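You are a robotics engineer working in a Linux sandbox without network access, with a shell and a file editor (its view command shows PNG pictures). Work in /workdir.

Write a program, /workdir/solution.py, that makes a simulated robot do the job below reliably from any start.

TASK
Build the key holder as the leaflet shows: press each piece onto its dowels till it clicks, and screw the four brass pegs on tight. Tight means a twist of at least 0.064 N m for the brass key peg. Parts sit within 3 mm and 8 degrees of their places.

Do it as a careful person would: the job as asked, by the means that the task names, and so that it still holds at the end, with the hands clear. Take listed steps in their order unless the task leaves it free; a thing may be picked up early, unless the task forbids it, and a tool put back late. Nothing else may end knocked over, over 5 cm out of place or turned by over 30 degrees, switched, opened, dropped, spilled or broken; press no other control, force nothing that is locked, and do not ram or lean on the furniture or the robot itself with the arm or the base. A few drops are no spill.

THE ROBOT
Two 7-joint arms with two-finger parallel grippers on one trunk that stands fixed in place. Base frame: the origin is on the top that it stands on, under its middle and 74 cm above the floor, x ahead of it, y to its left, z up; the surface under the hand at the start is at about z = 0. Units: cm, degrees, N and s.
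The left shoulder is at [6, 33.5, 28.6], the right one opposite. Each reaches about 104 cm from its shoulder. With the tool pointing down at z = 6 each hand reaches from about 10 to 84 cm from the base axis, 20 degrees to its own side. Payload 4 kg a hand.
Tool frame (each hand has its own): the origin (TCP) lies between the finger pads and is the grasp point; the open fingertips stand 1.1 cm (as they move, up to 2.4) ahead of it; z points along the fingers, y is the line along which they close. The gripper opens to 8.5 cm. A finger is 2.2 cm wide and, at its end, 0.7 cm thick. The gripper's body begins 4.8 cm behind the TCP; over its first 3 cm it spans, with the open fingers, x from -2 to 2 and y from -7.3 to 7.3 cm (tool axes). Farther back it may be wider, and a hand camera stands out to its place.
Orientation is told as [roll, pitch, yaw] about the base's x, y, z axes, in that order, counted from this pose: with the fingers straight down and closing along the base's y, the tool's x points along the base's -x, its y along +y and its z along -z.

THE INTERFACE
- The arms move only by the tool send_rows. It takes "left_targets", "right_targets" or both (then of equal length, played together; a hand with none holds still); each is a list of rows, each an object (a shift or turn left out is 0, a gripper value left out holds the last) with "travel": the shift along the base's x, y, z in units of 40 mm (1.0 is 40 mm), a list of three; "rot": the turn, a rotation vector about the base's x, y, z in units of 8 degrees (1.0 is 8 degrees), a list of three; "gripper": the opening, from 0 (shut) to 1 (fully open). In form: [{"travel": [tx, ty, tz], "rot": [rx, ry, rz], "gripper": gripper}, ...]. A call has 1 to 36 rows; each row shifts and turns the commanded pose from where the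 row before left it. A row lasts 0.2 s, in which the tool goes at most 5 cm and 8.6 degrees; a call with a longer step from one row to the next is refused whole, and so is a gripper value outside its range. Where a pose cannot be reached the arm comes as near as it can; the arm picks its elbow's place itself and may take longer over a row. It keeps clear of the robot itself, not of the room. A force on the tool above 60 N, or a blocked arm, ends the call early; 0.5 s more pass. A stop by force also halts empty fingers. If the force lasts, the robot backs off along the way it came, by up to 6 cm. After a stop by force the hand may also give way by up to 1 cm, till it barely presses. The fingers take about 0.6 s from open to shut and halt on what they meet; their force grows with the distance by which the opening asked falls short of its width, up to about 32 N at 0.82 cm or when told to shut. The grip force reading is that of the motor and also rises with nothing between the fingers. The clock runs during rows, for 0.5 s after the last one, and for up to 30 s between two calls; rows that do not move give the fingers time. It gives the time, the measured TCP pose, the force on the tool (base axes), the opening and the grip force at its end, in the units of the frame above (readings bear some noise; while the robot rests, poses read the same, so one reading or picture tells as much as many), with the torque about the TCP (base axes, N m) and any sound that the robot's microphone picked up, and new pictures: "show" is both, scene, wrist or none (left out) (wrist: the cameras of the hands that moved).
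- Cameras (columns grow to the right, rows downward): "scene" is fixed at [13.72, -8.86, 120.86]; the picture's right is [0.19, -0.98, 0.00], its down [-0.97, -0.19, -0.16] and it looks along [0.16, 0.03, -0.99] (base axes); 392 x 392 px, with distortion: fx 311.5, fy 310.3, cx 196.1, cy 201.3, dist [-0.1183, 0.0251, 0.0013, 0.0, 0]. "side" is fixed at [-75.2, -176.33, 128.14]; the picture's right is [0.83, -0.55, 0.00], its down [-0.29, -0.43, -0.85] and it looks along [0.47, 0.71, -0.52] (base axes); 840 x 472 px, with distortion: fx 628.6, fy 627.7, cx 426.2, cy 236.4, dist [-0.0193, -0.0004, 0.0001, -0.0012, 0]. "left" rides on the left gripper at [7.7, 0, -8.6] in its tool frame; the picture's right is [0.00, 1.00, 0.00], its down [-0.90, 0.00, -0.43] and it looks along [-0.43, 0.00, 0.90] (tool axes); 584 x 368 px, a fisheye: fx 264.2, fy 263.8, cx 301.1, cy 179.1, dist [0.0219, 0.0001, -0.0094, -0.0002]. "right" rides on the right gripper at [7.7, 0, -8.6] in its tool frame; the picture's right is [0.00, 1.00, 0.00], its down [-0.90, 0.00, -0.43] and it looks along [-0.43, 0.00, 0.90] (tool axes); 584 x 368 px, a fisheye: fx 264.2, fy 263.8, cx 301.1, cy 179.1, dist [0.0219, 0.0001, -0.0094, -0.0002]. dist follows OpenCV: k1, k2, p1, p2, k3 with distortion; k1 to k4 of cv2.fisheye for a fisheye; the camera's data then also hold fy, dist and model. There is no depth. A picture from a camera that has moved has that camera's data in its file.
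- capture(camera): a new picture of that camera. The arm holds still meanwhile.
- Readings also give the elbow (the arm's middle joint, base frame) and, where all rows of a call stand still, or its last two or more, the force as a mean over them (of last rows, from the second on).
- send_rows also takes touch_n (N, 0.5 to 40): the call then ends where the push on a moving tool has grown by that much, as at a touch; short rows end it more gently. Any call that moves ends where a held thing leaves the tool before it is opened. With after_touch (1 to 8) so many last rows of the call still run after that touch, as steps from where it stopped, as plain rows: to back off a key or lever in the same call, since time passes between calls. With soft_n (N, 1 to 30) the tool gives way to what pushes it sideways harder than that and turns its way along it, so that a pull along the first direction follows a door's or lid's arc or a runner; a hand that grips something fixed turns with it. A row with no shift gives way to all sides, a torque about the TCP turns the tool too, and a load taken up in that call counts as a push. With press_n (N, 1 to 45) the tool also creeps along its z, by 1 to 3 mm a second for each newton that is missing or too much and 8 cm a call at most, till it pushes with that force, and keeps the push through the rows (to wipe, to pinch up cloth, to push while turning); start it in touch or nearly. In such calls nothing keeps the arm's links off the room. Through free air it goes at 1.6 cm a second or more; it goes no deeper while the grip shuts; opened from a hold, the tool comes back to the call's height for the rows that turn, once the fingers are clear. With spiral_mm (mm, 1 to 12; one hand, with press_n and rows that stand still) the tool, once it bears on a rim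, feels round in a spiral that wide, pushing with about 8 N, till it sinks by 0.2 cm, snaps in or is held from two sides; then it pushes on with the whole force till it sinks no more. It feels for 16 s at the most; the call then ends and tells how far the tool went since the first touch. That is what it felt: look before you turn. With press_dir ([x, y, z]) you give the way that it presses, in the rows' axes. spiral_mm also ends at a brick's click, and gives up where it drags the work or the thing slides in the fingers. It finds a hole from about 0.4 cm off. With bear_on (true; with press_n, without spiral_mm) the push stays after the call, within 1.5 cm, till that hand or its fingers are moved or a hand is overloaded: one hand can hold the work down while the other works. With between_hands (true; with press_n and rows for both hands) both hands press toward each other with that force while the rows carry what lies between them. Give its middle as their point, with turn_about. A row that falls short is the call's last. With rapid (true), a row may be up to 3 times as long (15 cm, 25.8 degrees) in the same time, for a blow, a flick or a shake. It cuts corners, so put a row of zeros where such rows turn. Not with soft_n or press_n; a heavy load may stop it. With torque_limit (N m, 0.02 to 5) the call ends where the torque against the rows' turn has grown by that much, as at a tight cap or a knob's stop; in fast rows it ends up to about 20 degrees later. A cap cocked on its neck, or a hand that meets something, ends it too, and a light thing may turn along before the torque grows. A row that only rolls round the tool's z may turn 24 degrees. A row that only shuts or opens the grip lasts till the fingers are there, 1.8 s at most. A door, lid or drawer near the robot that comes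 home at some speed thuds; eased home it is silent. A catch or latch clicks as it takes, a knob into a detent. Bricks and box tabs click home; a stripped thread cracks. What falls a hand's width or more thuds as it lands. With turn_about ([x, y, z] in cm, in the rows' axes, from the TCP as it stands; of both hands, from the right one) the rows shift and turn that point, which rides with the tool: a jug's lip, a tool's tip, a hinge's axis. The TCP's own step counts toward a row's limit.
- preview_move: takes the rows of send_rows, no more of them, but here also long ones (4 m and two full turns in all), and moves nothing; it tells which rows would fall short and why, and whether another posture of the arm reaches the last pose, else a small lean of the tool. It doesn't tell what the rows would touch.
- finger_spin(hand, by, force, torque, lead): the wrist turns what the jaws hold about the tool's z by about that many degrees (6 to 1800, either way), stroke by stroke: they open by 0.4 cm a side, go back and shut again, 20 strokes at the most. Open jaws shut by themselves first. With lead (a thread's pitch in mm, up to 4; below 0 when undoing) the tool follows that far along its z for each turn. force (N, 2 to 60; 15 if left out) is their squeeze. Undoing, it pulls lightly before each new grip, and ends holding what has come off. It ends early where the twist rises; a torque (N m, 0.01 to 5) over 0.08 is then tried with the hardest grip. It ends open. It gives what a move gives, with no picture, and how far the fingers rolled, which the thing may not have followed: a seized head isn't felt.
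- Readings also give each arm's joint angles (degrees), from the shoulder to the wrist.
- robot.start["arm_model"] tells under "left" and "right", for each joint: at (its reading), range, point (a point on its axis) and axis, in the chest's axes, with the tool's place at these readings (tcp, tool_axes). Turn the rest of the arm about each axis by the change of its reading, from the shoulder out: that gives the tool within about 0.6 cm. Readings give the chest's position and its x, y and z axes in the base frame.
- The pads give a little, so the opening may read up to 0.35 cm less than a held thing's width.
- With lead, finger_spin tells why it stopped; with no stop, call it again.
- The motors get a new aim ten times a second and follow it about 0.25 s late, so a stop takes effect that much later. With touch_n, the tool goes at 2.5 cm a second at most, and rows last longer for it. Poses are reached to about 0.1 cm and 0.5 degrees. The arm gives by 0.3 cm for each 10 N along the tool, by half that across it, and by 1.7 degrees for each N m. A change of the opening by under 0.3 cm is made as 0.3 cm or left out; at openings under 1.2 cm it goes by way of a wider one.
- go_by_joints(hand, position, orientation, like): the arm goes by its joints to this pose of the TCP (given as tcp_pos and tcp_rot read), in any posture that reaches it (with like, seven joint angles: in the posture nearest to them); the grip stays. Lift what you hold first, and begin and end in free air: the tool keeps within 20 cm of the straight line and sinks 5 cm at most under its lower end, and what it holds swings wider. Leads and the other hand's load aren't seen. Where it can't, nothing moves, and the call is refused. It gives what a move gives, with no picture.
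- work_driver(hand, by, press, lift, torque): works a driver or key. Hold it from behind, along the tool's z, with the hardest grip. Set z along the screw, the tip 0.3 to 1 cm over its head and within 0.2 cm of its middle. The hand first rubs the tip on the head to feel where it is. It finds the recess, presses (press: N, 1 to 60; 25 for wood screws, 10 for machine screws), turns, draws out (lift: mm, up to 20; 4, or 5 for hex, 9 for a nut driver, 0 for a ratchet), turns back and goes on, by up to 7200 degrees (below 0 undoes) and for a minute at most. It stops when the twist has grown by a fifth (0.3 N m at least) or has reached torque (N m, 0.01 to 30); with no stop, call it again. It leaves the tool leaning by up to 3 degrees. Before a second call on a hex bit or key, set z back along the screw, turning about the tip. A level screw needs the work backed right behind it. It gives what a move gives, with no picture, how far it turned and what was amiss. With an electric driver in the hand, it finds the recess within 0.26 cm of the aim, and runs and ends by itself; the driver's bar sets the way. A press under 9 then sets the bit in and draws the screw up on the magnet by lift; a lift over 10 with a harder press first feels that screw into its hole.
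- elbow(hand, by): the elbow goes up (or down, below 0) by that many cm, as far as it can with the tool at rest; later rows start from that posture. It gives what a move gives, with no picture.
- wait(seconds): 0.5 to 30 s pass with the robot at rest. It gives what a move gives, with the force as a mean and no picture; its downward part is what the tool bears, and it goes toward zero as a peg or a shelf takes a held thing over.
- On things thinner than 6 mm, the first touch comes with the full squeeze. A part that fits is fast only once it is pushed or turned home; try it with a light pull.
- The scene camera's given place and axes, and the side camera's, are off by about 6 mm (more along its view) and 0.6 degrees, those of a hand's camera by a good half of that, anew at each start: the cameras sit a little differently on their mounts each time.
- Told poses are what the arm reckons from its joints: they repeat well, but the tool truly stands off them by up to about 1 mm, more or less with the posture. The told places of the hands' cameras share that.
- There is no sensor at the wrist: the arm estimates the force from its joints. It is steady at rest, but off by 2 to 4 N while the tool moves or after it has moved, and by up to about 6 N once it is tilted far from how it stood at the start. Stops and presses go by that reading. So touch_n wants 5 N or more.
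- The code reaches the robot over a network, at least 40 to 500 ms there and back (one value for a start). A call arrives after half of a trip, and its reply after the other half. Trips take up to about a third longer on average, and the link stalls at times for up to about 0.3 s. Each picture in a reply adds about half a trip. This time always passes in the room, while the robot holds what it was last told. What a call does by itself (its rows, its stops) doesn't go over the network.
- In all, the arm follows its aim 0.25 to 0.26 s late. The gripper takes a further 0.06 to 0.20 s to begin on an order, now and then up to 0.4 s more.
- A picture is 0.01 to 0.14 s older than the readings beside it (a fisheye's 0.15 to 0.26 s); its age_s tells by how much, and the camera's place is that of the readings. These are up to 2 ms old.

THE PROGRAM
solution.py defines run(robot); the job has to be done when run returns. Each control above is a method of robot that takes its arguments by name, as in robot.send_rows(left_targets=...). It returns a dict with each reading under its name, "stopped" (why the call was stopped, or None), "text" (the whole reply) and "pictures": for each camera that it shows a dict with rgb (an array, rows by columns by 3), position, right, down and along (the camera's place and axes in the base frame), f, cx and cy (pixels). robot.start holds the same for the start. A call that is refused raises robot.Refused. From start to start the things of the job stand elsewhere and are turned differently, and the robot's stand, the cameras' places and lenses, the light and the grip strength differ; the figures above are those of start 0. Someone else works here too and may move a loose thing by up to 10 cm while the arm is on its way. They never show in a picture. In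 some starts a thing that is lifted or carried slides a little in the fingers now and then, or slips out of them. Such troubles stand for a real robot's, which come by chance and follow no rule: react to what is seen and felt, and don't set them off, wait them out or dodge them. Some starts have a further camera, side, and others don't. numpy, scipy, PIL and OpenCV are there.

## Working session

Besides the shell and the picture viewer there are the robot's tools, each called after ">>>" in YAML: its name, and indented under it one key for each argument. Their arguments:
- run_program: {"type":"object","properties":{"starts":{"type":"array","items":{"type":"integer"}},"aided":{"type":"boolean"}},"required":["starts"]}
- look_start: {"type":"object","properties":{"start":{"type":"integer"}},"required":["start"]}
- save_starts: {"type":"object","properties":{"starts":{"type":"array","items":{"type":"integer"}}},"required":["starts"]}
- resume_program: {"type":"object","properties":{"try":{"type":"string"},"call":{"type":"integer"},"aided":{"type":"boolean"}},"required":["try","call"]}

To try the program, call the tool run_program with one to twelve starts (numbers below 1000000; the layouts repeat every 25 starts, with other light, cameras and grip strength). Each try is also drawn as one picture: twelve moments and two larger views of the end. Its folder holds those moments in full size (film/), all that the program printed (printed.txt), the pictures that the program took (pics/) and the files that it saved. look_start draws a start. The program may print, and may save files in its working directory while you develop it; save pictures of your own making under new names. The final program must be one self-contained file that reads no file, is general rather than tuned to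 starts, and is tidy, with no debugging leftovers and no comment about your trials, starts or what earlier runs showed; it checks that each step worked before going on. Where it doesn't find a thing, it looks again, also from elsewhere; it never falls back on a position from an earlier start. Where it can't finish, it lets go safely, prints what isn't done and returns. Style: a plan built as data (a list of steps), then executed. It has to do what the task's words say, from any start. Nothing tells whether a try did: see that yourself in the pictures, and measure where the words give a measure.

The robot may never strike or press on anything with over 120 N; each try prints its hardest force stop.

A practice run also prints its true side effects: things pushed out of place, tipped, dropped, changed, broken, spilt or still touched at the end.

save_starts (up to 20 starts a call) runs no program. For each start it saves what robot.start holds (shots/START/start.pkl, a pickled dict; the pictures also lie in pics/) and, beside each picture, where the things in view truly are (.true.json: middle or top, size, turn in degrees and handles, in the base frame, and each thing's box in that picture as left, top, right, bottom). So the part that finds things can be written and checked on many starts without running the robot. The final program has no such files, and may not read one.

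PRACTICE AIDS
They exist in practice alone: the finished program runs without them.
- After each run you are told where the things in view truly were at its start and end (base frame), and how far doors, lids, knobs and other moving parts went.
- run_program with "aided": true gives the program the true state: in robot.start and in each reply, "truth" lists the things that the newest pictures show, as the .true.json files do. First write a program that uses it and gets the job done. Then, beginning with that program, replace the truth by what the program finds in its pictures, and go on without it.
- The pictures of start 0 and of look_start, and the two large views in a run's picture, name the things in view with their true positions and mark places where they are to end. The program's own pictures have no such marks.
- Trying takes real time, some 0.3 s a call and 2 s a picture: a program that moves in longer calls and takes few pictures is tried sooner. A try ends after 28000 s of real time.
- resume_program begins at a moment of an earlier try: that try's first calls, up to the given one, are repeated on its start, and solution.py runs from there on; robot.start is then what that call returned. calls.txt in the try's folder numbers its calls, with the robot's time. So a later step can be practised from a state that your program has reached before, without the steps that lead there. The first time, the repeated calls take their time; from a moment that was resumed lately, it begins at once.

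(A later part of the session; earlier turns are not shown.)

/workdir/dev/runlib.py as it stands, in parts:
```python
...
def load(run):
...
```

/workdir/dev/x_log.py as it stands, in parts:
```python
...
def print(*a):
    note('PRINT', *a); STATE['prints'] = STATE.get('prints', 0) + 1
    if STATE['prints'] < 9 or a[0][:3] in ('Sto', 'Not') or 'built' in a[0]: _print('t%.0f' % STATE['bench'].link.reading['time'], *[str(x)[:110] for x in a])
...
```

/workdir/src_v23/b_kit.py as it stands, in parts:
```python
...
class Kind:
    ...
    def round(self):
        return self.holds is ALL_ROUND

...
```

```bash
cd /workdir && cat dev/e_board.py dev/x_log.py dev/n.sh dev/runlib.py dev/show.py; cat runs/049_start17/printed.txt | tail -30
```

```text
import random
RND = random.Random()
def _truth(b):
    b.look(); T = LOG[-1][2].get('truth') or []
    return [(t['name'][-6:], t['centre'], t.get('tilt')) for t in T if t['name'].split()[-1] in ('window', 'door')]
_attach = attach
def attach(bench, move, step):
    _attach(bench, move, step)
    if step is not PLAN[-1] and RND.random() < P_BOARD:
        hand, part = move.hand, Part(step.kind, step.seat, fallen=True)
        take(part, return_to(bench, part, step, hand.board))
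        way = RND.uniform(0, 360); d = RND.uniform(0.4, 1.1); lift = RND.uniform(1.8, 3.0)
        out = step.seat[:2, 3] - (0, 6)
        if np.linalg.norm(out) > 4: way = heading(out) + RND.uniform(-50, 50)
        p = hand.pose; v = bench.board[:3, :3] @ np.r_[d * math.cos(math.radians(way)), d * math.sin(math.radians(way)), 0]
        hand.move(shift(z=lift) @ p, 0.5); hand.move(spun(shift(*v) @ shift(z=lift) @ p, RND.uniform(-2, 2)), 0.5, touch_n=10)
        hand.move(shift(z=-lift) @ hand.pose, 0.2, touch_n=6)
        hand.release(SLACK); hand.rise()
        note('TEST displaced by', step.kind.name, round(way), '%.1f' % d, _truth(bench))
        bench.shaken = True
_right = right_board
def right_board(bench, step):
    TAG[0] = 'right_board'
    try: _right(bench, step)
    finally: TAG[0] = ''; note('TEST righted', _truth(bench))
_fit_board = fit_board
def fit_board(bench, view, z):
    f = _fit_board(bench, view, z)
    if TAG[0] == 'right_board': note('   board %.2f' % f.support, apply(f.pose, raised(BOARD.outline))[:, 2], difference(f.pose, bench.board)[[0, 1, 5]])
    return f
_engage2 = engage
DONE = set()
def engage(bench, hand, seat, force, height):
    r = _engage2(bench, hand, seat, force, height)
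    key = tuple(np.round(seat[:2, 3]))
    if r and key not in DONE and RND.random() < P_STUCK:
        DONE.add(key); part = hand.holding
        if part.kind is PEG: hand.move(spun(hand.pose, -RND.choice((3, 10, 28))))
        else: hand.play([{}] * 6, press_n=20)
        if RND.random() < 0.5:
            note('TEST let go on pins', part.kind.name); hand.release(SLACK); part.fallen = True; bench.lose(part)
        else: note('TEST setback on pins', part.kind.name)
        raise Setback('TEST')
    return r
P_BOARD, P_STUCK = 0.5, 0.35


import pickle, time, os
np.set_printoptions(precision=2, suppress=True, linewidth=170)
LOG = []; CALLS = []; TAG = ['']; NOTES = []; STATE = {}
_call = Link.call
def _snap():
    b = STATE.get('bench')
    if b is None or b.board is None: return None
    return dict(board=b.board.copy(), parts=[(p.kind.name, p.pose.copy(), PLAN.index(p.step) if p.step else None) for p in b.parts],
                hands=[(h.mount, b.parts.index(h.holding) if h.holding in b.parts else None, h.held) for h in b.hands])
def _logged(self, control, **a):
    r = _call(self, control, **a)
    CALLS.append((TAG[0], control, a, {k: v for k, v in r.items() if k not in ('pictures', 'truth')}))
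    if control == 'capture':
        LOG.append((TAG[0], r['pictures'][a['camera']], {**{k: v for k, v in self.reading.items() if k != 'pictures'}, 'truth': r.get('truth'), 'camera': a['camera'], 'state': _snap(), 'call': len(CALLS)}))
    if control == 'preview_move' and 'every row is in reach' not in r['text']: note('PREVIEW', r['text'][:200].replace('\n', ' '))
    for n in ('left', 'right'):
        q = r.get(n + '_joint angles')
        if q and (q[5] < 0 or q[1] < 3 or abs(q[4]) > 125 or abs(q[2]) > 125) and STATE.get('flip' + n, -99) < len(CALLS) - 40: STATE['flip' + n] = len(CALLS); note('FLIP', n, np.round(q))
    if r.get('heard'): note('HEARD', r['heard'])
    return r
Link.call = _logged
def note(*a):
    b = STATE.get('bench')
    NOTES.append('%4.0f c%d p%d ' % (b.link.reading['time'] if b else 0, len(CALLS), len(LOG)) + ' '.join(str(x) for x in a))
_print = print
def print(*a):
    note('PRINT', *a); STATE['prints'] = STATE.get('prints', 0) + 1
    if STATE['prints'] < 9 or a[0][:3] in ('Sto', 'Not') or 'built' in a[0]: _print('t%.0f' % STATE['bench'].link.reading['time'], *[str(x)[:110] for x in a])
def save():
    pickle.dump(LOG, open('log.pkl', 'wb')); pickle.dump(CALLS, open('calls.pkl', 'wb')); open('notes.txt', 'w').write('\n'.join(NOTES) + '\n')
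    b = STATE['bench']
    if b.table is not None: pickle.dump(dict(board=b.board, table=b.table, walls=[w.corners for w in b.walls], boards=[h.board for h in b.hands], mounts=[h.mount for h in b.hands], furniture={k: h.corners for k, h in b.furniture.items()}), open('bench.pkl', 'wb'))
_init = Bench.__init__
def _binit(self, robot):
    _init(self, robot); STATE['bench'] = self
Bench.__init__ = _binit
def hook(name, before=None, after=None):
    f = globals()[name]
    def g(*a, **k):
        old = TAG[0]; TAG[0] = name
        pre = before(*a, **k) if before else None
        try: r = f(*a, **k)
        finally: TAG[0] = old
        if after: after(r, pre, *a, **k)
        return r
    globals()[name] = g
def _desc(part, m):
    a = m.hand.polar(part.pose @ m.grip); s = '%s %s %s at %s r%.0f t%.0f l%.0f w%.2f' % (part.kind.name, m.aim, m.hand.name, part.pose[:3, 3], a[1], a[3], np.linalg.norm(a[4:]), m.width)
    if m.target is not None: s += ' -> %s t%.0f' % (m.target[:3, 3], m.hand.polar(m.target @ m.grip)[3])
    return s + ' c%.1f' % m.cost
hook('get_bearings', after=lambda r, p, b: note('board', b.board[:2, 3], heading(b.board[:3, 0]), b.table, [difference(h.mount, np.eye(4)) for h in b.hands]))
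hook('survey', after=lambda r, p, b: note('survey', len(b.parts), [k for k in b.furniture if k[0] not in ('mast','board')], ['%s %.2f' % (x.kind.name[:4], x.score) for x in b.parts if x.score < 0.6]))
hook('search', before=lambda b, k: note('search', k.name), after=lambda r, p0, b, k: note('  found', '%.2f' % b.parts[-1].score, b.parts[-1].pose[:3, 3], round(angle_between(b.parts[-1].pose[:3, 2], UP))))
hook('sight', before=lambda b, h, p: p.pose, after=lambda r, p0, b, h, p: note('  sight', p.kind.name, r and ('%.2f' % r.score, (r.pose - p0)[:3, 3], 'FALLEN tilt %.0f' % angle_between(r.pose[:3, 2], UP) if r.fallen else '')))
hook('take', before=lambda p, m: note('take', _desc(p, m)), after=lambda r, p0, p, m: note('  grip w%.2f F%.0f' % (m.hand.width, m.hand.read('gripper_force'))))
hook('set_down', after=lambda r, p0, b, h, t: note('  set down'))
hook('hand_over')
hook('drag', before=lambda b, p, m: note('drag', _desc(p, m)))
hook('upside_down', after=lambda r, p0, v, p: note('  holes', r))
hook('line_up', before=lambda b, h, s: (h.held, h.pose), after=lambda r, p0, b, h, s: note('  line_up held', difference(h.held, p0[0]), 'miss', np.r_[p0[1][:3, :3].T @ difference(r, p0[1])[:3], p0[1][:3, :3].T @ difference(r, p0[1])[3:]]))
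hook('lower', after=lambda r, p0, b, h, s: note('  lower h%.2f' % (h.pose[2, 3] - r[2, 3]), 'F', h.read('force')))
hook('engage', after=lambda r, p0, *a: note('  engage', r))
hook('caught', after=lambda r, p0, *a: note('  caught', r))
hook('comes_off', after=lambda r, p0, *a: note('  comes_off', r))
hook('push_home', before=lambda b, h, s: note('  push_home', s.kind.name))
hook('mend', before=lambda b, h: note('  mend', b.link.clicks))
hook('screw_on', before=lambda *a: len(CALLS), after=lambda r, p0, b, m, s: note('  screwed', r, sum(c[3].get('fingers rolled', 0) for c in CALLS[p0:]), [c[3]['stopped'][:30] for c in CALLS[p0:] if c[1] == 'finger_spin' and c[3]['stopped']]))
hook('shows_seated', after=lambda r, p0, b, h, v, s: note('  seated', r, FITS[-1]))
FITS = []
_refine = refine
def refine(view, bodies, pose, *a, **k):
    f = _refine(view, bodies, pose, *a, **k)
    if TAG[0] in ('line_up', 'shows_seated', 'hand_over'): FITS.append('%.2f/%.2f %s' % (f.support, f.seen, difference(f.pose, pose)))
    return f
_line_up = line_up
def line_up(b, h, s):
    n = len(FITS)
    try: return _line_up(b, h, s)
    finally: note('    fits', [x[:9] for x in FITS[n:]])
_play = Hand.play
def _lplay(self, rows, **o):
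    p0 = self.pose; r = _play(self, rows, **o)
    if 'press_n' in o: note('  press', o, 'went', p0[:3, :3].T @ difference(self.pose, p0)[:3], '%.2f' % difference(self.pose, p0)[5], 'F', self.read('force'), (r['stopped'] or '')[28:130].split('; the comm')[0].replace('it sank and bears again, or is held from two sides', 'SANK'))
    return r
Hand.play = _lplay
_run = run
def run(robot):
    try:
        _run(robot)
        b = STATE['bench']; _print('clicks', b.link.clicks); b.look(); T = LOG[-1][2].get('truth')
        if T:
            bad = []
            for s in PLAN:
                seat = b.board @ s.seat
                t = min([t for t in T if t['name'].split()[-1] == s.kind.name.split()[-1]], key=lambda t: math.dist(t['centre'], seat[:3, 3]), default=None)
                if t is None: bad.append(s.kind.name + ' unseen'); continue
                e = np.array(t['centre']) - seat[:3, 3]; yaw = wrap(t['yaw'] - heading(seat[:3, 0]) + 13.5 * (s.kind is ROOF), s.kind.period) if s.kind.period else 0
                if np.abs(e / (0.3, 0.3, 0.06)).max() > 1 or abs(yaw) > 5 or t.get('tilt', 0) > 2: bad.append('%s %s %.0f' % (s.kind.name, e, yaw))
            note('CHECK', bad or 'all good'); _print('CHECK', bad[:4] or 'all good')
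    finally: save()
#!/bin/bash
# n.sh RUN from to : compact notes
grep -v "fits \[\|HEARD snap\|  grip w\|  set down\|engage True" /workdir/runs/$1/notes.txt | awk -v a=$2 -v b=$3 '$1>=a && $1<=b' | sed 's/array(//g; s/  */ /g' | cut -c1-${4:-150}
from lib import *
KINDS=list({s.kind.name:s.kind for s in PLAN}.values())
def kind_of(t):
    n=t['name']
    return [k for k in KINDS if k.name.split()[-1]==n.split()[-1]][0]
def true_pose(t):
    k=kind_of(t); x,y,z=t['centre']; P=shift(x,y,0)@turn(z=t['yaw'])
    if k is PEG and z<1.3: return P@shift(z=0.95)@turn(y=-88)
    if k in (LEDGE,SHELF,ROOF) and z<0.9: return P@shift(z=0.7)@turn(x=90)
    return P@shift(z=k.height/2+(1.2 if z>k.height/2+0.6 else 0))@turn(z=13.5 if k is ROOF else 0)
class Replay:
    class Refused(Exception): pass
    def __init__(s,n): s.start=pickle.load(open(f'../shots/{n%25}/start.pkl','rb'))
    def capture(s,camera): return {'pictures':{camera:s.pic}}
def load(run):
    L=pickle.load(open(f'../runs/{run}/log.pkl','rb')); r=Replay(int(run.split('start')[1])); b=Bench(r)
    if os.path.exists(f'../runs/{run}/bench.pkl'):
        d=pickle.load(open(f'../runs/{run}/bench.pkl','rb')); b.board=d['board']; b.table=d['table']; b.furniture={(('mast',k) if isinstance(k,int) else ('leaflet',0) if k=='leaflet' else k):Hull(c) for k,c in d['furniture'].items()}
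        if b.furniture.pop('board',None): b.furniture.update({("board", index): Hull(apply(b.board, corners)) for index, corners in enumerate([BOARD.corners, *BATTENS])})
        for h,m in zip(b.hands,d['mounts']): h.mount=m; h.board=b.board
        b.walls=[Hull(c) for c in d.get('walls',[])]
    def view(i):
        l=L[i]; r.pic=l[1]; b.link.reading=l[2]; h={x.name:x for x in b.hands}.get(l[2]['camera']); v=b.look(h); v.hand=h; v.tag=l[0]; v.truth=l[2].get('truth'); return v
    for i in range(3): view(i)
    return b,L,view
def all_truth(L,sel=None):
    th={}
    for l in L:
        for t in l[2].get('truth') or []: th[(t['name'],tuple(t['centre']))]=t
    return list(th.values())
def table_mask(b,v):
    for n,h in b.furniture.items(): 
        if n!='board': v.cover(h.corners)
    xy=apply(inverse(b.board),v.on_level(v.pixels,0))[...,:2]
    m=(v.free>0)&((xy>b.table[0]+1)&(xy<b.table[1]-1)).all(axis=2)&(np.linalg.norm(v.on_level(v.pixels,0)-v.eye,axis=2)<52)
    m=m.astype(np.uint8); v.cover(b.furniture['board'].corners,0,m); return m
KIND={k.name:k for k in KINDS}
def load2(run):
    b,L,view0=load(run)
    def view(i):
        st=L[i][2]['state']
        if st:
            b.parts=[Part(KIND[n],P,1.0,PLAN[k] if k is not None else None) for n,P,k in st['parts']]
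            for h,(m,hi,held) in zip(b.hands,st['hands']): h.holding=b.parts[hi] if hi is not None else None; h.held=held
        return view0(i)
    return b,L,view
from runlib import *
run=sys.argv[1]; b,L,view=load2(run); ims=[]; idx=[int(x) for x in sys.argv[3:]]; mode=sys.argv[2]
for i in idx:
    v=view(i); h=v.hand
    if mode=='raw': ims.append(overlay(v,[],sc=1 if len(idx)>4 else 1.4)); continue
    if mode=='all': ims.append(overlay(v,[(p.kind.solid,p.pose) for p in b.parts if np.linalg.norm(p.pose[:3,3]-v.eye)<45],sc=1 if len(idx)>4 else 1.4)); continue
    if h.holding: P=h.pose@h.held; k=h.holding.kind
    else:
        p=min(b.parts,key=lambda p:distance(p.pose,h.pose)); P=p.pose; k=p.kind
    r=int(v.scale(P[:3,3])*(min(k.solid.size.max(),8)*0.5+1.2)); sc=200/r
    if mode=='fit':
        f=refine(v,[(k.solid,np.eye(4))],P,(.15,.15,.01,.1,.1,1),h.pose[:3,:3],windows=(4,3,2,1.5,1,.8)); P=f.pose; print(i,k.name,f.support)
    ims.append(overlay(v,[] if mode=='crop' else [(k.solid,P)],sc=sc,crop=(P[:3,3],r)))
mont(ims,{'raw':2 if len(idx)<5 else 3,'all':2 if len(idx)<5 else 3}.get(mode,4),1.0,labels=idx)
t169 Trying again, as TEST.
t196 Trying again, as the window sticks to the board.
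t334 Trying again, as TEST.
t370 Trying again, as the door sticks to the board.
t390 Trying again, as the fingers met something by the door.
t398 The door is not where it was.
t406 The door is not where it was.
t424 The door is not where it was.
t1702 Stopping, as the door could not be fitted.
t1707 Not done: door (page 2), brass peg (page 2), brass peg (page 2), brass peg (page 2), brass peg (page 2), sieve
clicks 2
CHECK ['window [ 17.96 -22.34   1.4 ] 35', 'door [ 19.56 -27.28   1.7 ] 35', 'brass peg [ -8.23 -32.43  -1.9 ] 0', 'brass peg [ -8.2  -26.43  -1.9 ] 0']
```

```bash
cd /workdir && dev/n.sh 049_start17 335 400 200
```

```text
 344 c199 p35 board 0.78 [-0.01 0.14 0.18 0.06] [ 0.05 -0. -0.11]
 344 c199 p35 board 0.78 [-0.01 0.14 0.18 0.06] [ 0.05 -0. -0.11]
 344 c199 p35 board 0.37 [1.25 1.18 1.06 1.11] [ 0.9 -0.43 0.02]
 344 c200 p36 TEST righted [('e door', [30.6, -7.4, 2.0], 0), ('window', [39.2, -7.4, 2.0], 0)]
 344 c200 p36 search door
 347 c203 p37 found 0.97 [30.42 -7.47 1.8 ] 1
 355 c206 p38 holes False
 355 c206 p38 sight door ('0.91', [-0. , 0.04, 0.13]), 'FALLEN tilt 0')
 355 c206 p38 take door set down right at [30.42 -7.44 1.93] r35 t226 l0 w4.20 -> [ 49.33 -30.12 0.8 ] t184 c-0.0
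 370 c214 p40 comes_off False
 370 c214 p40 PRINT Trying again, as the door sticks to the board.
 373 c218 p42 comes_off True
 384 c227 p43 holes False
 384 c227 p43 sight door ('0.65', [-0.14, -1.77, 1.56]), 'FALLEN tilt 86')
 384 c227 p43 take door hand over right at [ 49.19 -31.89 2.36] r46 t154 l0 w1.84 c2.1
 390 c229 p43 PRINT Trying again, as the fingers met something by the door.
 398 c233 p44 holes False
 398 c233 p44 PRINT The door is not where it was.
 398 c233 p44 sight door ('0.62', [ 2.85, 1.53, -0.1 ]), 'FALLEN tilt 93')
```

```bash
cd /workdir/dev && export OMP_NUM_THREADS=1 OPENBLAS_NUM_THREADS=1 && python - <<'E'
import pickle, numpy as np
np.set_printoptions(precision=2, suppress=True, linewidth=200)
C=pickle.load(open('../runs/049_start17/calls.pkl','rb'))
for i in range(206,224):
    t,c,a,r=C[i]
    a={k:(v if 'targets' not in k else (len(v), np.round(np.sum([x.get('travel',[0,0,0]) for x in v],axis=0)*4,2))) for k,v in a.items()}
    print(i,t,c,a,r.get('time'),r.get('right_tcp_pos'),r.get('right_tcp_rot'),r.get('right_force'),r.get('right_width'),(r.get('stopped') or '')[:50])
L=pickle.load(open('../runs/049_start17/log.pkl','rb'))
for i in range(37,43):
    print(i,[(t['name'][-6:],t['centre'],t.get('tilt')) for t in L[i][2]['truth'] if t['name'].split()[-1] in ('window','door','board')])
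E
python show.py 049_start17 raw 39 40 41 42
```

```text
206 take send_rows {'right_targets': (4, array([-0.01,  0.11, -0.05]))} 360.5 [30.35, -7.44, 8.72] [-0.4, 0.2, 179.8] [-0.3, 0.2, 0.5] 6.44 
207 take send_rows {'right_targets': (6, array([ 0.06, -0.  , -5.12])), 'touch_n': 8} 363.1 [30.45, -7.41, 3.64] [-0.3, 0.1, 179.8] [0.0, 0.2, 0.2] 6.44 
208 take send_rows {'right_targets': (2, array([0, 0, 0]))} 365.0 [30.44, -7.43, 3.65] [-0.2, 0.1, 179.8] [-0.4, -1.0, 0.2] 4.21 
209 comes_off capture {'camera': 'right'} None None None None None 
210 comes_off send_rows {'right_targets': (6, array([0. , 0. , 0.7])), 'touch_n': 10} 367.1 [30.4, -7.38, 4.2] [0.4, 0.1, 179.8] [0.2, 1.0, -5.2] 4.21 
211 comes_off send_rows {'right_targets': (3, array([ 0.04, -0.05,  0.15])), 'touch_n': 10} 368.3 [30.44, -7.46, 4.37] [-0.1, 0.1, 179.8] [0.7, 0.9, -4.9] 4.21 
212 comes_off capture {'camera': 'right'} None None None None None 
213 comes_off send_rows {'right_targets': (5, array([ 0. ,  0. , -0.7])), 'touch_n': 6} 370.0 [30.45, -7.48, 3.72] [-0.3, 0.1, 179.8] [-0.1, 1.1, -3.2] 4.21 
214 comes_off capture {'camera': 'right'} None None None None None 
215 comes_off send_rows {'right_targets': (6, array([0. , 0. , 0.7])), 'touch_n': 10} 371.9 [30.42, -7.45, 4.32] [-0.2, 0.1, 179.8] [-1.0, 1.7, -3.8] 4.21 
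216 comes_off send_rows {'right_targets': (3, array([ 0.03, -0.03,  0.1 ])), 'touch_n': 10} 373.0 [30.46, -7.45, 4.34] [-0.3, 0.0, 179.8] [-2.6, 2.2, -4.0] 4.21 
217 comes_off capture {'camera': 'right'} None None None None None 
218  send_rows {'right_targets': (4, array([0.  , 0.  , 4.49]))} 374.7 [30.51, -7.55, 9.06] [-0.6, 0.1, 179.8] [0.0, 0.2, -3.3] 4.21 
219 set_down preview_move {'right_targets': (4, array([ 18.84, -22.55,  -0.24]))} None None None None None 
220 set_down send_rows {'right_targets': (13, array([ 18.84, -22.55,  -0.24]))} 378.2 [49.39, -30.11, 8.8] [-0.2, 0.1, -149.7] [0.9, 0.8, -4.6] 4.21 
221 set_down send_rows {'right_targets': (6, array([-0.04,  0.01, -5.38])), 'touch_n': 8} 379.8 [49.35, -30.11, 7.45] [-0.5, 0.0, -150.1] [0.1, 1.8, -3.2] 4.21 stopped in row 3 (right hand): the force on the to
222 set_down send_rows {'right_targets': (2, array([0, 0, 0]))} 381.0 [49.33, -30.0, 7.49] [-0.2, 0.0, -150.1] [0.7, 1.1, 0.9] 5.8 
223 set_down send_rows {'right_targets': (2, array([0.  , 0.  , 1.26]))} 381.9 [49.31, -30.02, 8.72] [-0.2, 0.0, -150.1] [0.5, 0.9, 0.5] 5.8 
37 [('e door', [30.6, -7.4, 2.0], 0), ('window', [39.2, -7.4, 2.0], 0)]
38 [('e door', [30.5, -7.4, 2.0], 0), ('window', [39.1, -7.4, 2.0], 0)]
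39 [('e door', [30.6, -7.5, 2.7], 0), ('window', [39.2, -7.5, 2.7], 0)]
40 [('e door', [30.6, -7.5, 2.1], 0), ('window', [39.2, -7.5, 2.1], 0)]
41 [('e door', [30.6, -7.5, 2.7], 0), ('window', [39.2, -7.5, 2.7], 0)]
42 [('e door', [49.5, -30.1, 4.9], 6), ('window', [56.9, -25.9, 5.4], 6)]
```

View /workdir/pics/m.png

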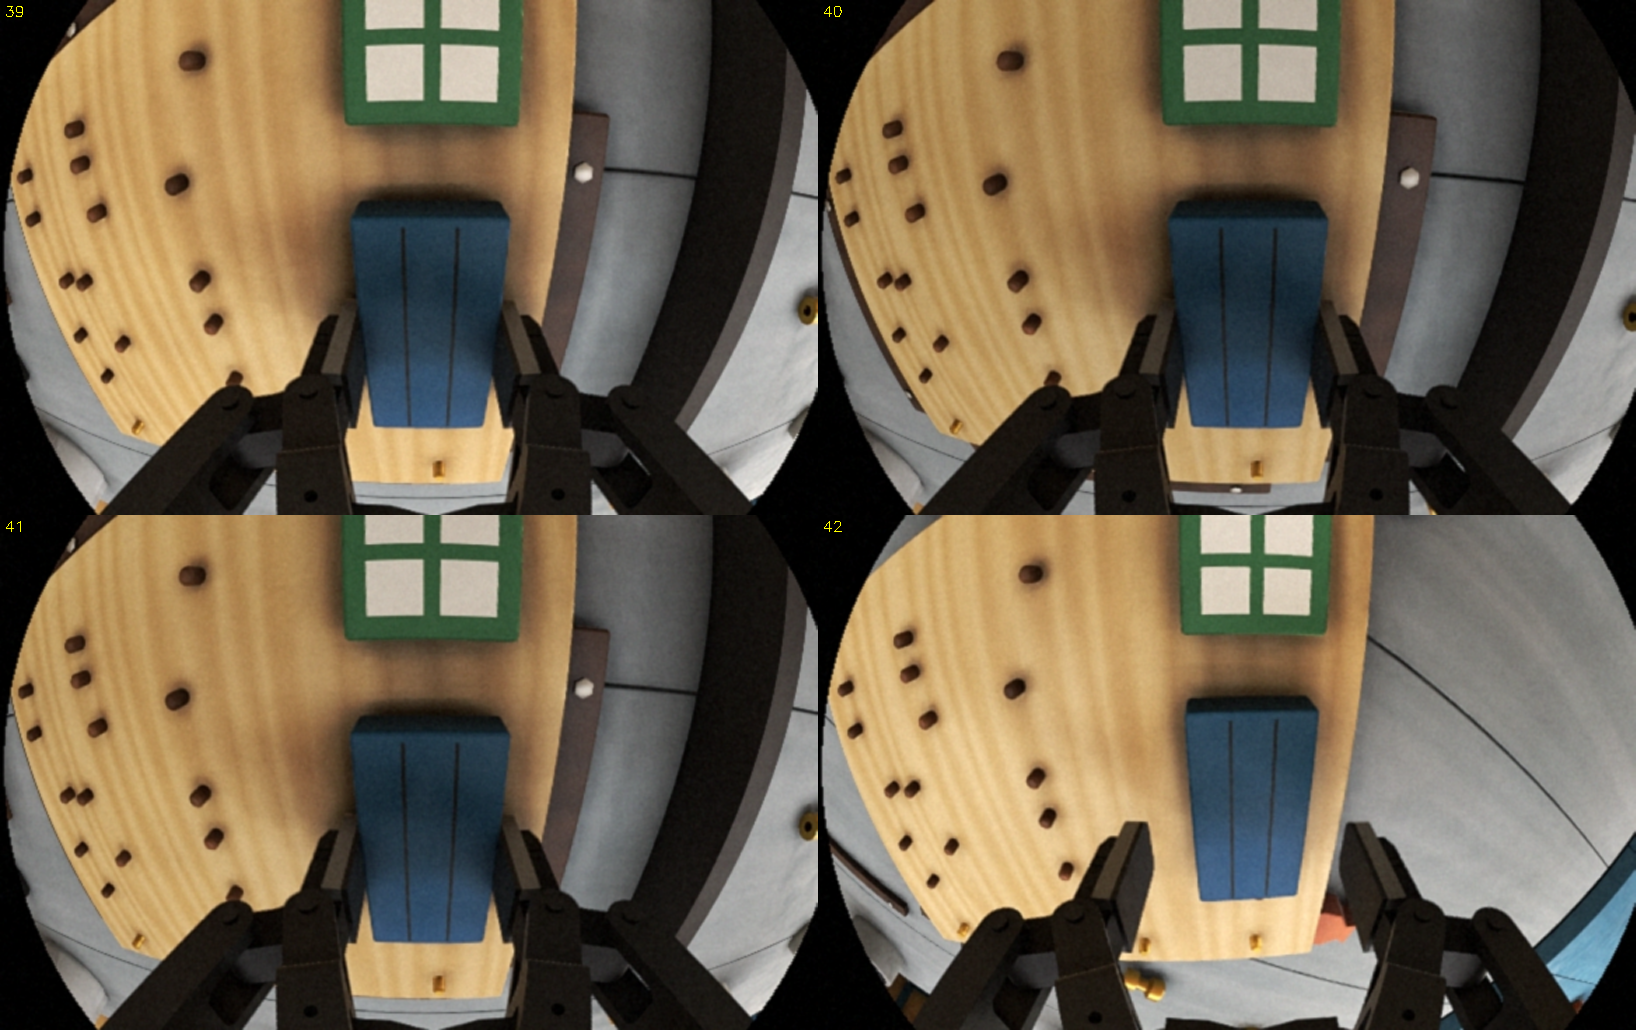

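```bash
cd /workdir/dev && cat lib.py | head -40; sed -n 1,110p ../src/c_view.py; grep -l "comes_off" ../runs/*/notes.txt | wc -l; grep -c "comes_off False" ../runs/*/notes.txt | grep -v ":0" | tr '\n' ' '
```

```text
import glob,pickle,json,time,sys,os
for _f in sorted(glob.glob('/workdir/src/[a-y]*.py')):
    exec(compile(open(_f).read(),_f,'exec'))
from mont import mont
np.set_printoptions(precision=3,suppress=True,linewidth=170)
def toolpose(r,h):
    T=np.eye(4); T[:3,:3]=Rotation.from_euler('xyz',r[h+'_tcp_rot'],degrees=True).as_matrix(); T=T@DOWN; T[:3,3]=r[h+'_tcp_pos']; return T
def oldview(l,mount=np.eye(4)):
    d,r=l[1],l[2]
    h=min(('left','right'),key=lambda h:np.linalg.norm(np.array(r[h+'_tcp_pos'])-d['position']))
    v=View(d,mount); v.hand=h; v.rgb=d['rgb']; v.tool=toolpose(r,h); v.width=r[h+'_width']
    for c in gripper_pieces(v.width): v.cover(apply(v.tool,c),2)
    return v
def overlay(v,bodies,sc=3,crop=None,blockers=(),col=(0,255,0),im=None,showmask=False):
    base=np.clip(v.image,0,255).astype(np.uint8) if im is None else None
    if im is None:
        if showmask:
            base=base.copy(); e=cv2.morphologyEx(v.free,cv2.MORPH_GRADIENT,np.ones((2,2)))>0; base[e]=(255,0,255)
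        im=cv2.resize(base,None,fx=sc,fy=sc,interpolation=cv2.INTER_CUBIC)
    if bodies:
        P=visible_edges(v,bodies,blockers)[0]; uv=v.project(P)
        for (x,y),ok in zip(uv,v.shows(uv)):
            cv2.circle(im,(int(((x+.5)*sc-.5)*16),int(((y+.5)*sc-.5)*16)),14,col if ok else (255,0,0),-1,cv2.LINE_AA,4)
    if crop is not None:
        c=v.project(np.array(crop[0],float)); r=crop[1]
        im=cv2.getRectSubPix(im,(int(2*r*sc),int(2*r*sc)),(float(c[0]*sc),float(c[1]*sc)))
    return im


# ---------------------------------------------------------------------------------------------
# Pictures, and fitting shapes to them
# ---------------------------------------------------------------------------------------------

def sample(image, pixels):
    flat = pixels.reshape(len(pixels), -1, 2).astype(np.float32)
    values = cv2.remap(image, flat[..., 0], flat[..., 1], cv2.INTER_LINEAR, borderMode=cv2.BORDER_REPLICATE)
    return values.reshape(pixels.shape[:-1] + image.shape[2:])


class View:
    """A camera's picture; mount is the correction of the camera's told pose."""
    DIRECTIONS = 12
    ANGLES = np.linspace(0, 1.5, 600)

    def __init__(self, picture, mount=np.eye(4)):
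        left, _, right = np.linalg.svd(np.array([picture[k] for k in ("right", "down", "along")], float).T)
        self.cast = np.zeros(2)
        self.told = shift(*picture["position"])
        self.told[:3, :3] = left @ right
        self.pose = self.told @ mount
        self.focal = np.array([picture["f"], picture["fy"]])
        self.centre = np.array([picture["cx"], picture["cy"]])
        lens = np.array(picture["dist"], float)
        radii, lens = (self.ANGLES, lens[:4]) if picture["model"] == "fisheye" else (np.tan(self.ANGLES), lens[[0, 1, 4]])
        self.radii = np.maximum.accumulate(radii * np.polyval([*lens[::-1], 1.0], radii ** 2))
        self.image = cv2.GaussianBlur(np.asarray(picture["rgb"], np.float32), (0, 0), 0.6)
        self.pixels = np.dstack(np.indices(self.image.shape[:2])[::-1]).astype(np.float32)
        self.free = np.linalg.norm((self.pixels - self.centre) / self.focal, axis=2) < 1.1
        self.free[:3] = self.free[-3:] = self.free[:, :3] = self.free[:, -3:] = False

    @property
    def eye(self):
        return self.pose[:3, 3]

    def from_above(self, point, scale, reach):
        """What a camera in this place would show round a point if it looked straight down, at this scale."""
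        half = math.ceil(reach * scale)
        rows, columns = (np.indices((2 * half + 1,) * 2) - half) / scale
        pixels = self.project(point + np.dstack([columns, -rows, 0 * rows]))
        x, y, z = (self.eye - point) * scale
        image = sample(cv2.GaussianBlur(self.image, (0, 0), 0.2 * self.scale(point) / scale), pixels)
        view = View({"rgb": image, "position": self.eye, "right": (1, 0, 0), "down": (0, -1, 0), "along": -UP,
                     "f": z, "fy": z, "cx": half + x, "cy": half - y, "model": "pinhole", "dist": np.zeros(5)})
        view.free, view.source = self.shows(pixels), pixels
        return view

    def project(self, points):
        local = (points - self.eye) @ self.pose[:3, :3]
        aside = np.hypot(local[..., 0], local[..., 1]) + 1e-9
        radius = np.interp(np.arctan2(aside, local[..., 2]), self.ANGLES, self.radii)
        return local[..., :2] * (radius / aside)[..., None] * self.focal + self.centre

    def rays(self, pixels):
        """The directions of these pixels in the camera's frame."""
        flat = (pixels - self.centre) / self.focal
        angle = np.interp(np.linalg.norm(flat, axis=-1, keepdims=True), self.radii, self.ANGLES)
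        return np.concatenate([unit(flat) * np.sin(angle), np.cos(angle)], axis=-1)

    @cached_property
    def all_rays(self):
        return self.rays(self.pixels).astype(np.float32)

    def on_level(self, pixels, z):
        """Where the rays of these pixels meet the level z."""
        rays = self.rays(pixels) @ self.pose[:3, :3].T
        return self.eye + rays * (z - self.eye[2]) / np.minimum(rays[..., 2:], -0.05)

    def scale(self, point):
        """Pixels to the cm at this point."""
        return self.focal[0] / np.linalg.norm(point - self.eye)

    def hidden_by(self, corners, margin=0.0):
        """The pixels whose rays meet the convex body with these corners, grown by the margin."""
        corners = apply(inverse(self.pose), corners)
        middle = corners.mean(axis=0)
        radius = np.linalg.norm(corners - middle, axis=1).max() + 2 * margin
        pixels = self.all_rays @ middle > (math.sqrt(middle @ middle - radius ** 2) if middle @ middle > radius ** 2 else -math.inf)
        planes = Hull(corners).planes.astype(np.float32)
        slopes = planes[:, :3] @ self.all_rays[pixels].T + 1e-12
        depths = (margin - planes[:, 3:]) / slopes
        pixels[pixels] = np.where(slopes < 0, depths, 0).max(axis=0) < np.where(slopes > 0, depths, 1e6).min(axis=0)
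        return pixels

    def silhouette(self, solid, pose):
        """The pixels that a solid in this pose takes up."""
        mask = np.zeros(self.free.shape, np.uint8)
        rings = np.round(self.project(apply(pose, solid.skin)) * 8).astype(np.int32)
        for ring in rings:
            cv2.fillPoly(mask, [ring], 1, shift=3)
        return mask > 0

    def shows(self, pixels, mask=None):
        cells = np.clip(np.round(pixels).astype(int), 0, np.array(self.free.shape[::-1]) - 1)
        return (self.free if mask is None else mask)[cells[..., 1], cells[..., 0]]

    @cached_property
    def edges(self):
        """For each direction, how clearly an edge with that normal runs through each pixel."""
        logs = np.log(self.image + 25)
        gx, gy = (cv2.Sobel(logs, cv2.CV_32F, *d, scale=1 / 8) for d in ((1, 0), (0, 1)))
        xx, xy, yy = (cv2.GaussianBlur((a * b).mean(axis=2), (0, 0), 0.8) for a, b in ((gx, gx), (gx, gy), (gy, gy)))
        strength = np.sqrt(np.hypot(xx - yy, 2 * xy))
        strength = strength ** 2 / (strength ** 2 + 0.02 ** 2)
        normal = 0.5 * np.arctan2(2 * xy, xx - yy)
        return np.array([strength * np.cos(normal - k * math.pi / self.DIRECTIONS) ** 8
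                         for k in range(self.DIRECTIONS)], np.float32)

37
../runs/016_start4/notes.txt:3 ../runs/018_start11/notes.txt:1 ../runs/018_start9/notes.txt:1 ../runs/019_start12/notes.txt:1 ../runs/019_start13/notes.txt:2 ../runs/019_start14/notes.txt:7 ../runs/019_start16/notes.txt:2 ../runs/033_start41/notes.txt:1 ../runs/037_start72/notes.txt:1 ../runs/049_start11/notes.txt:21 ../runs/049_start17/notes.txt:5 ../runs/049_start3019/notes.txt:13 ../runs/049_start4/notes.txt:9 
```

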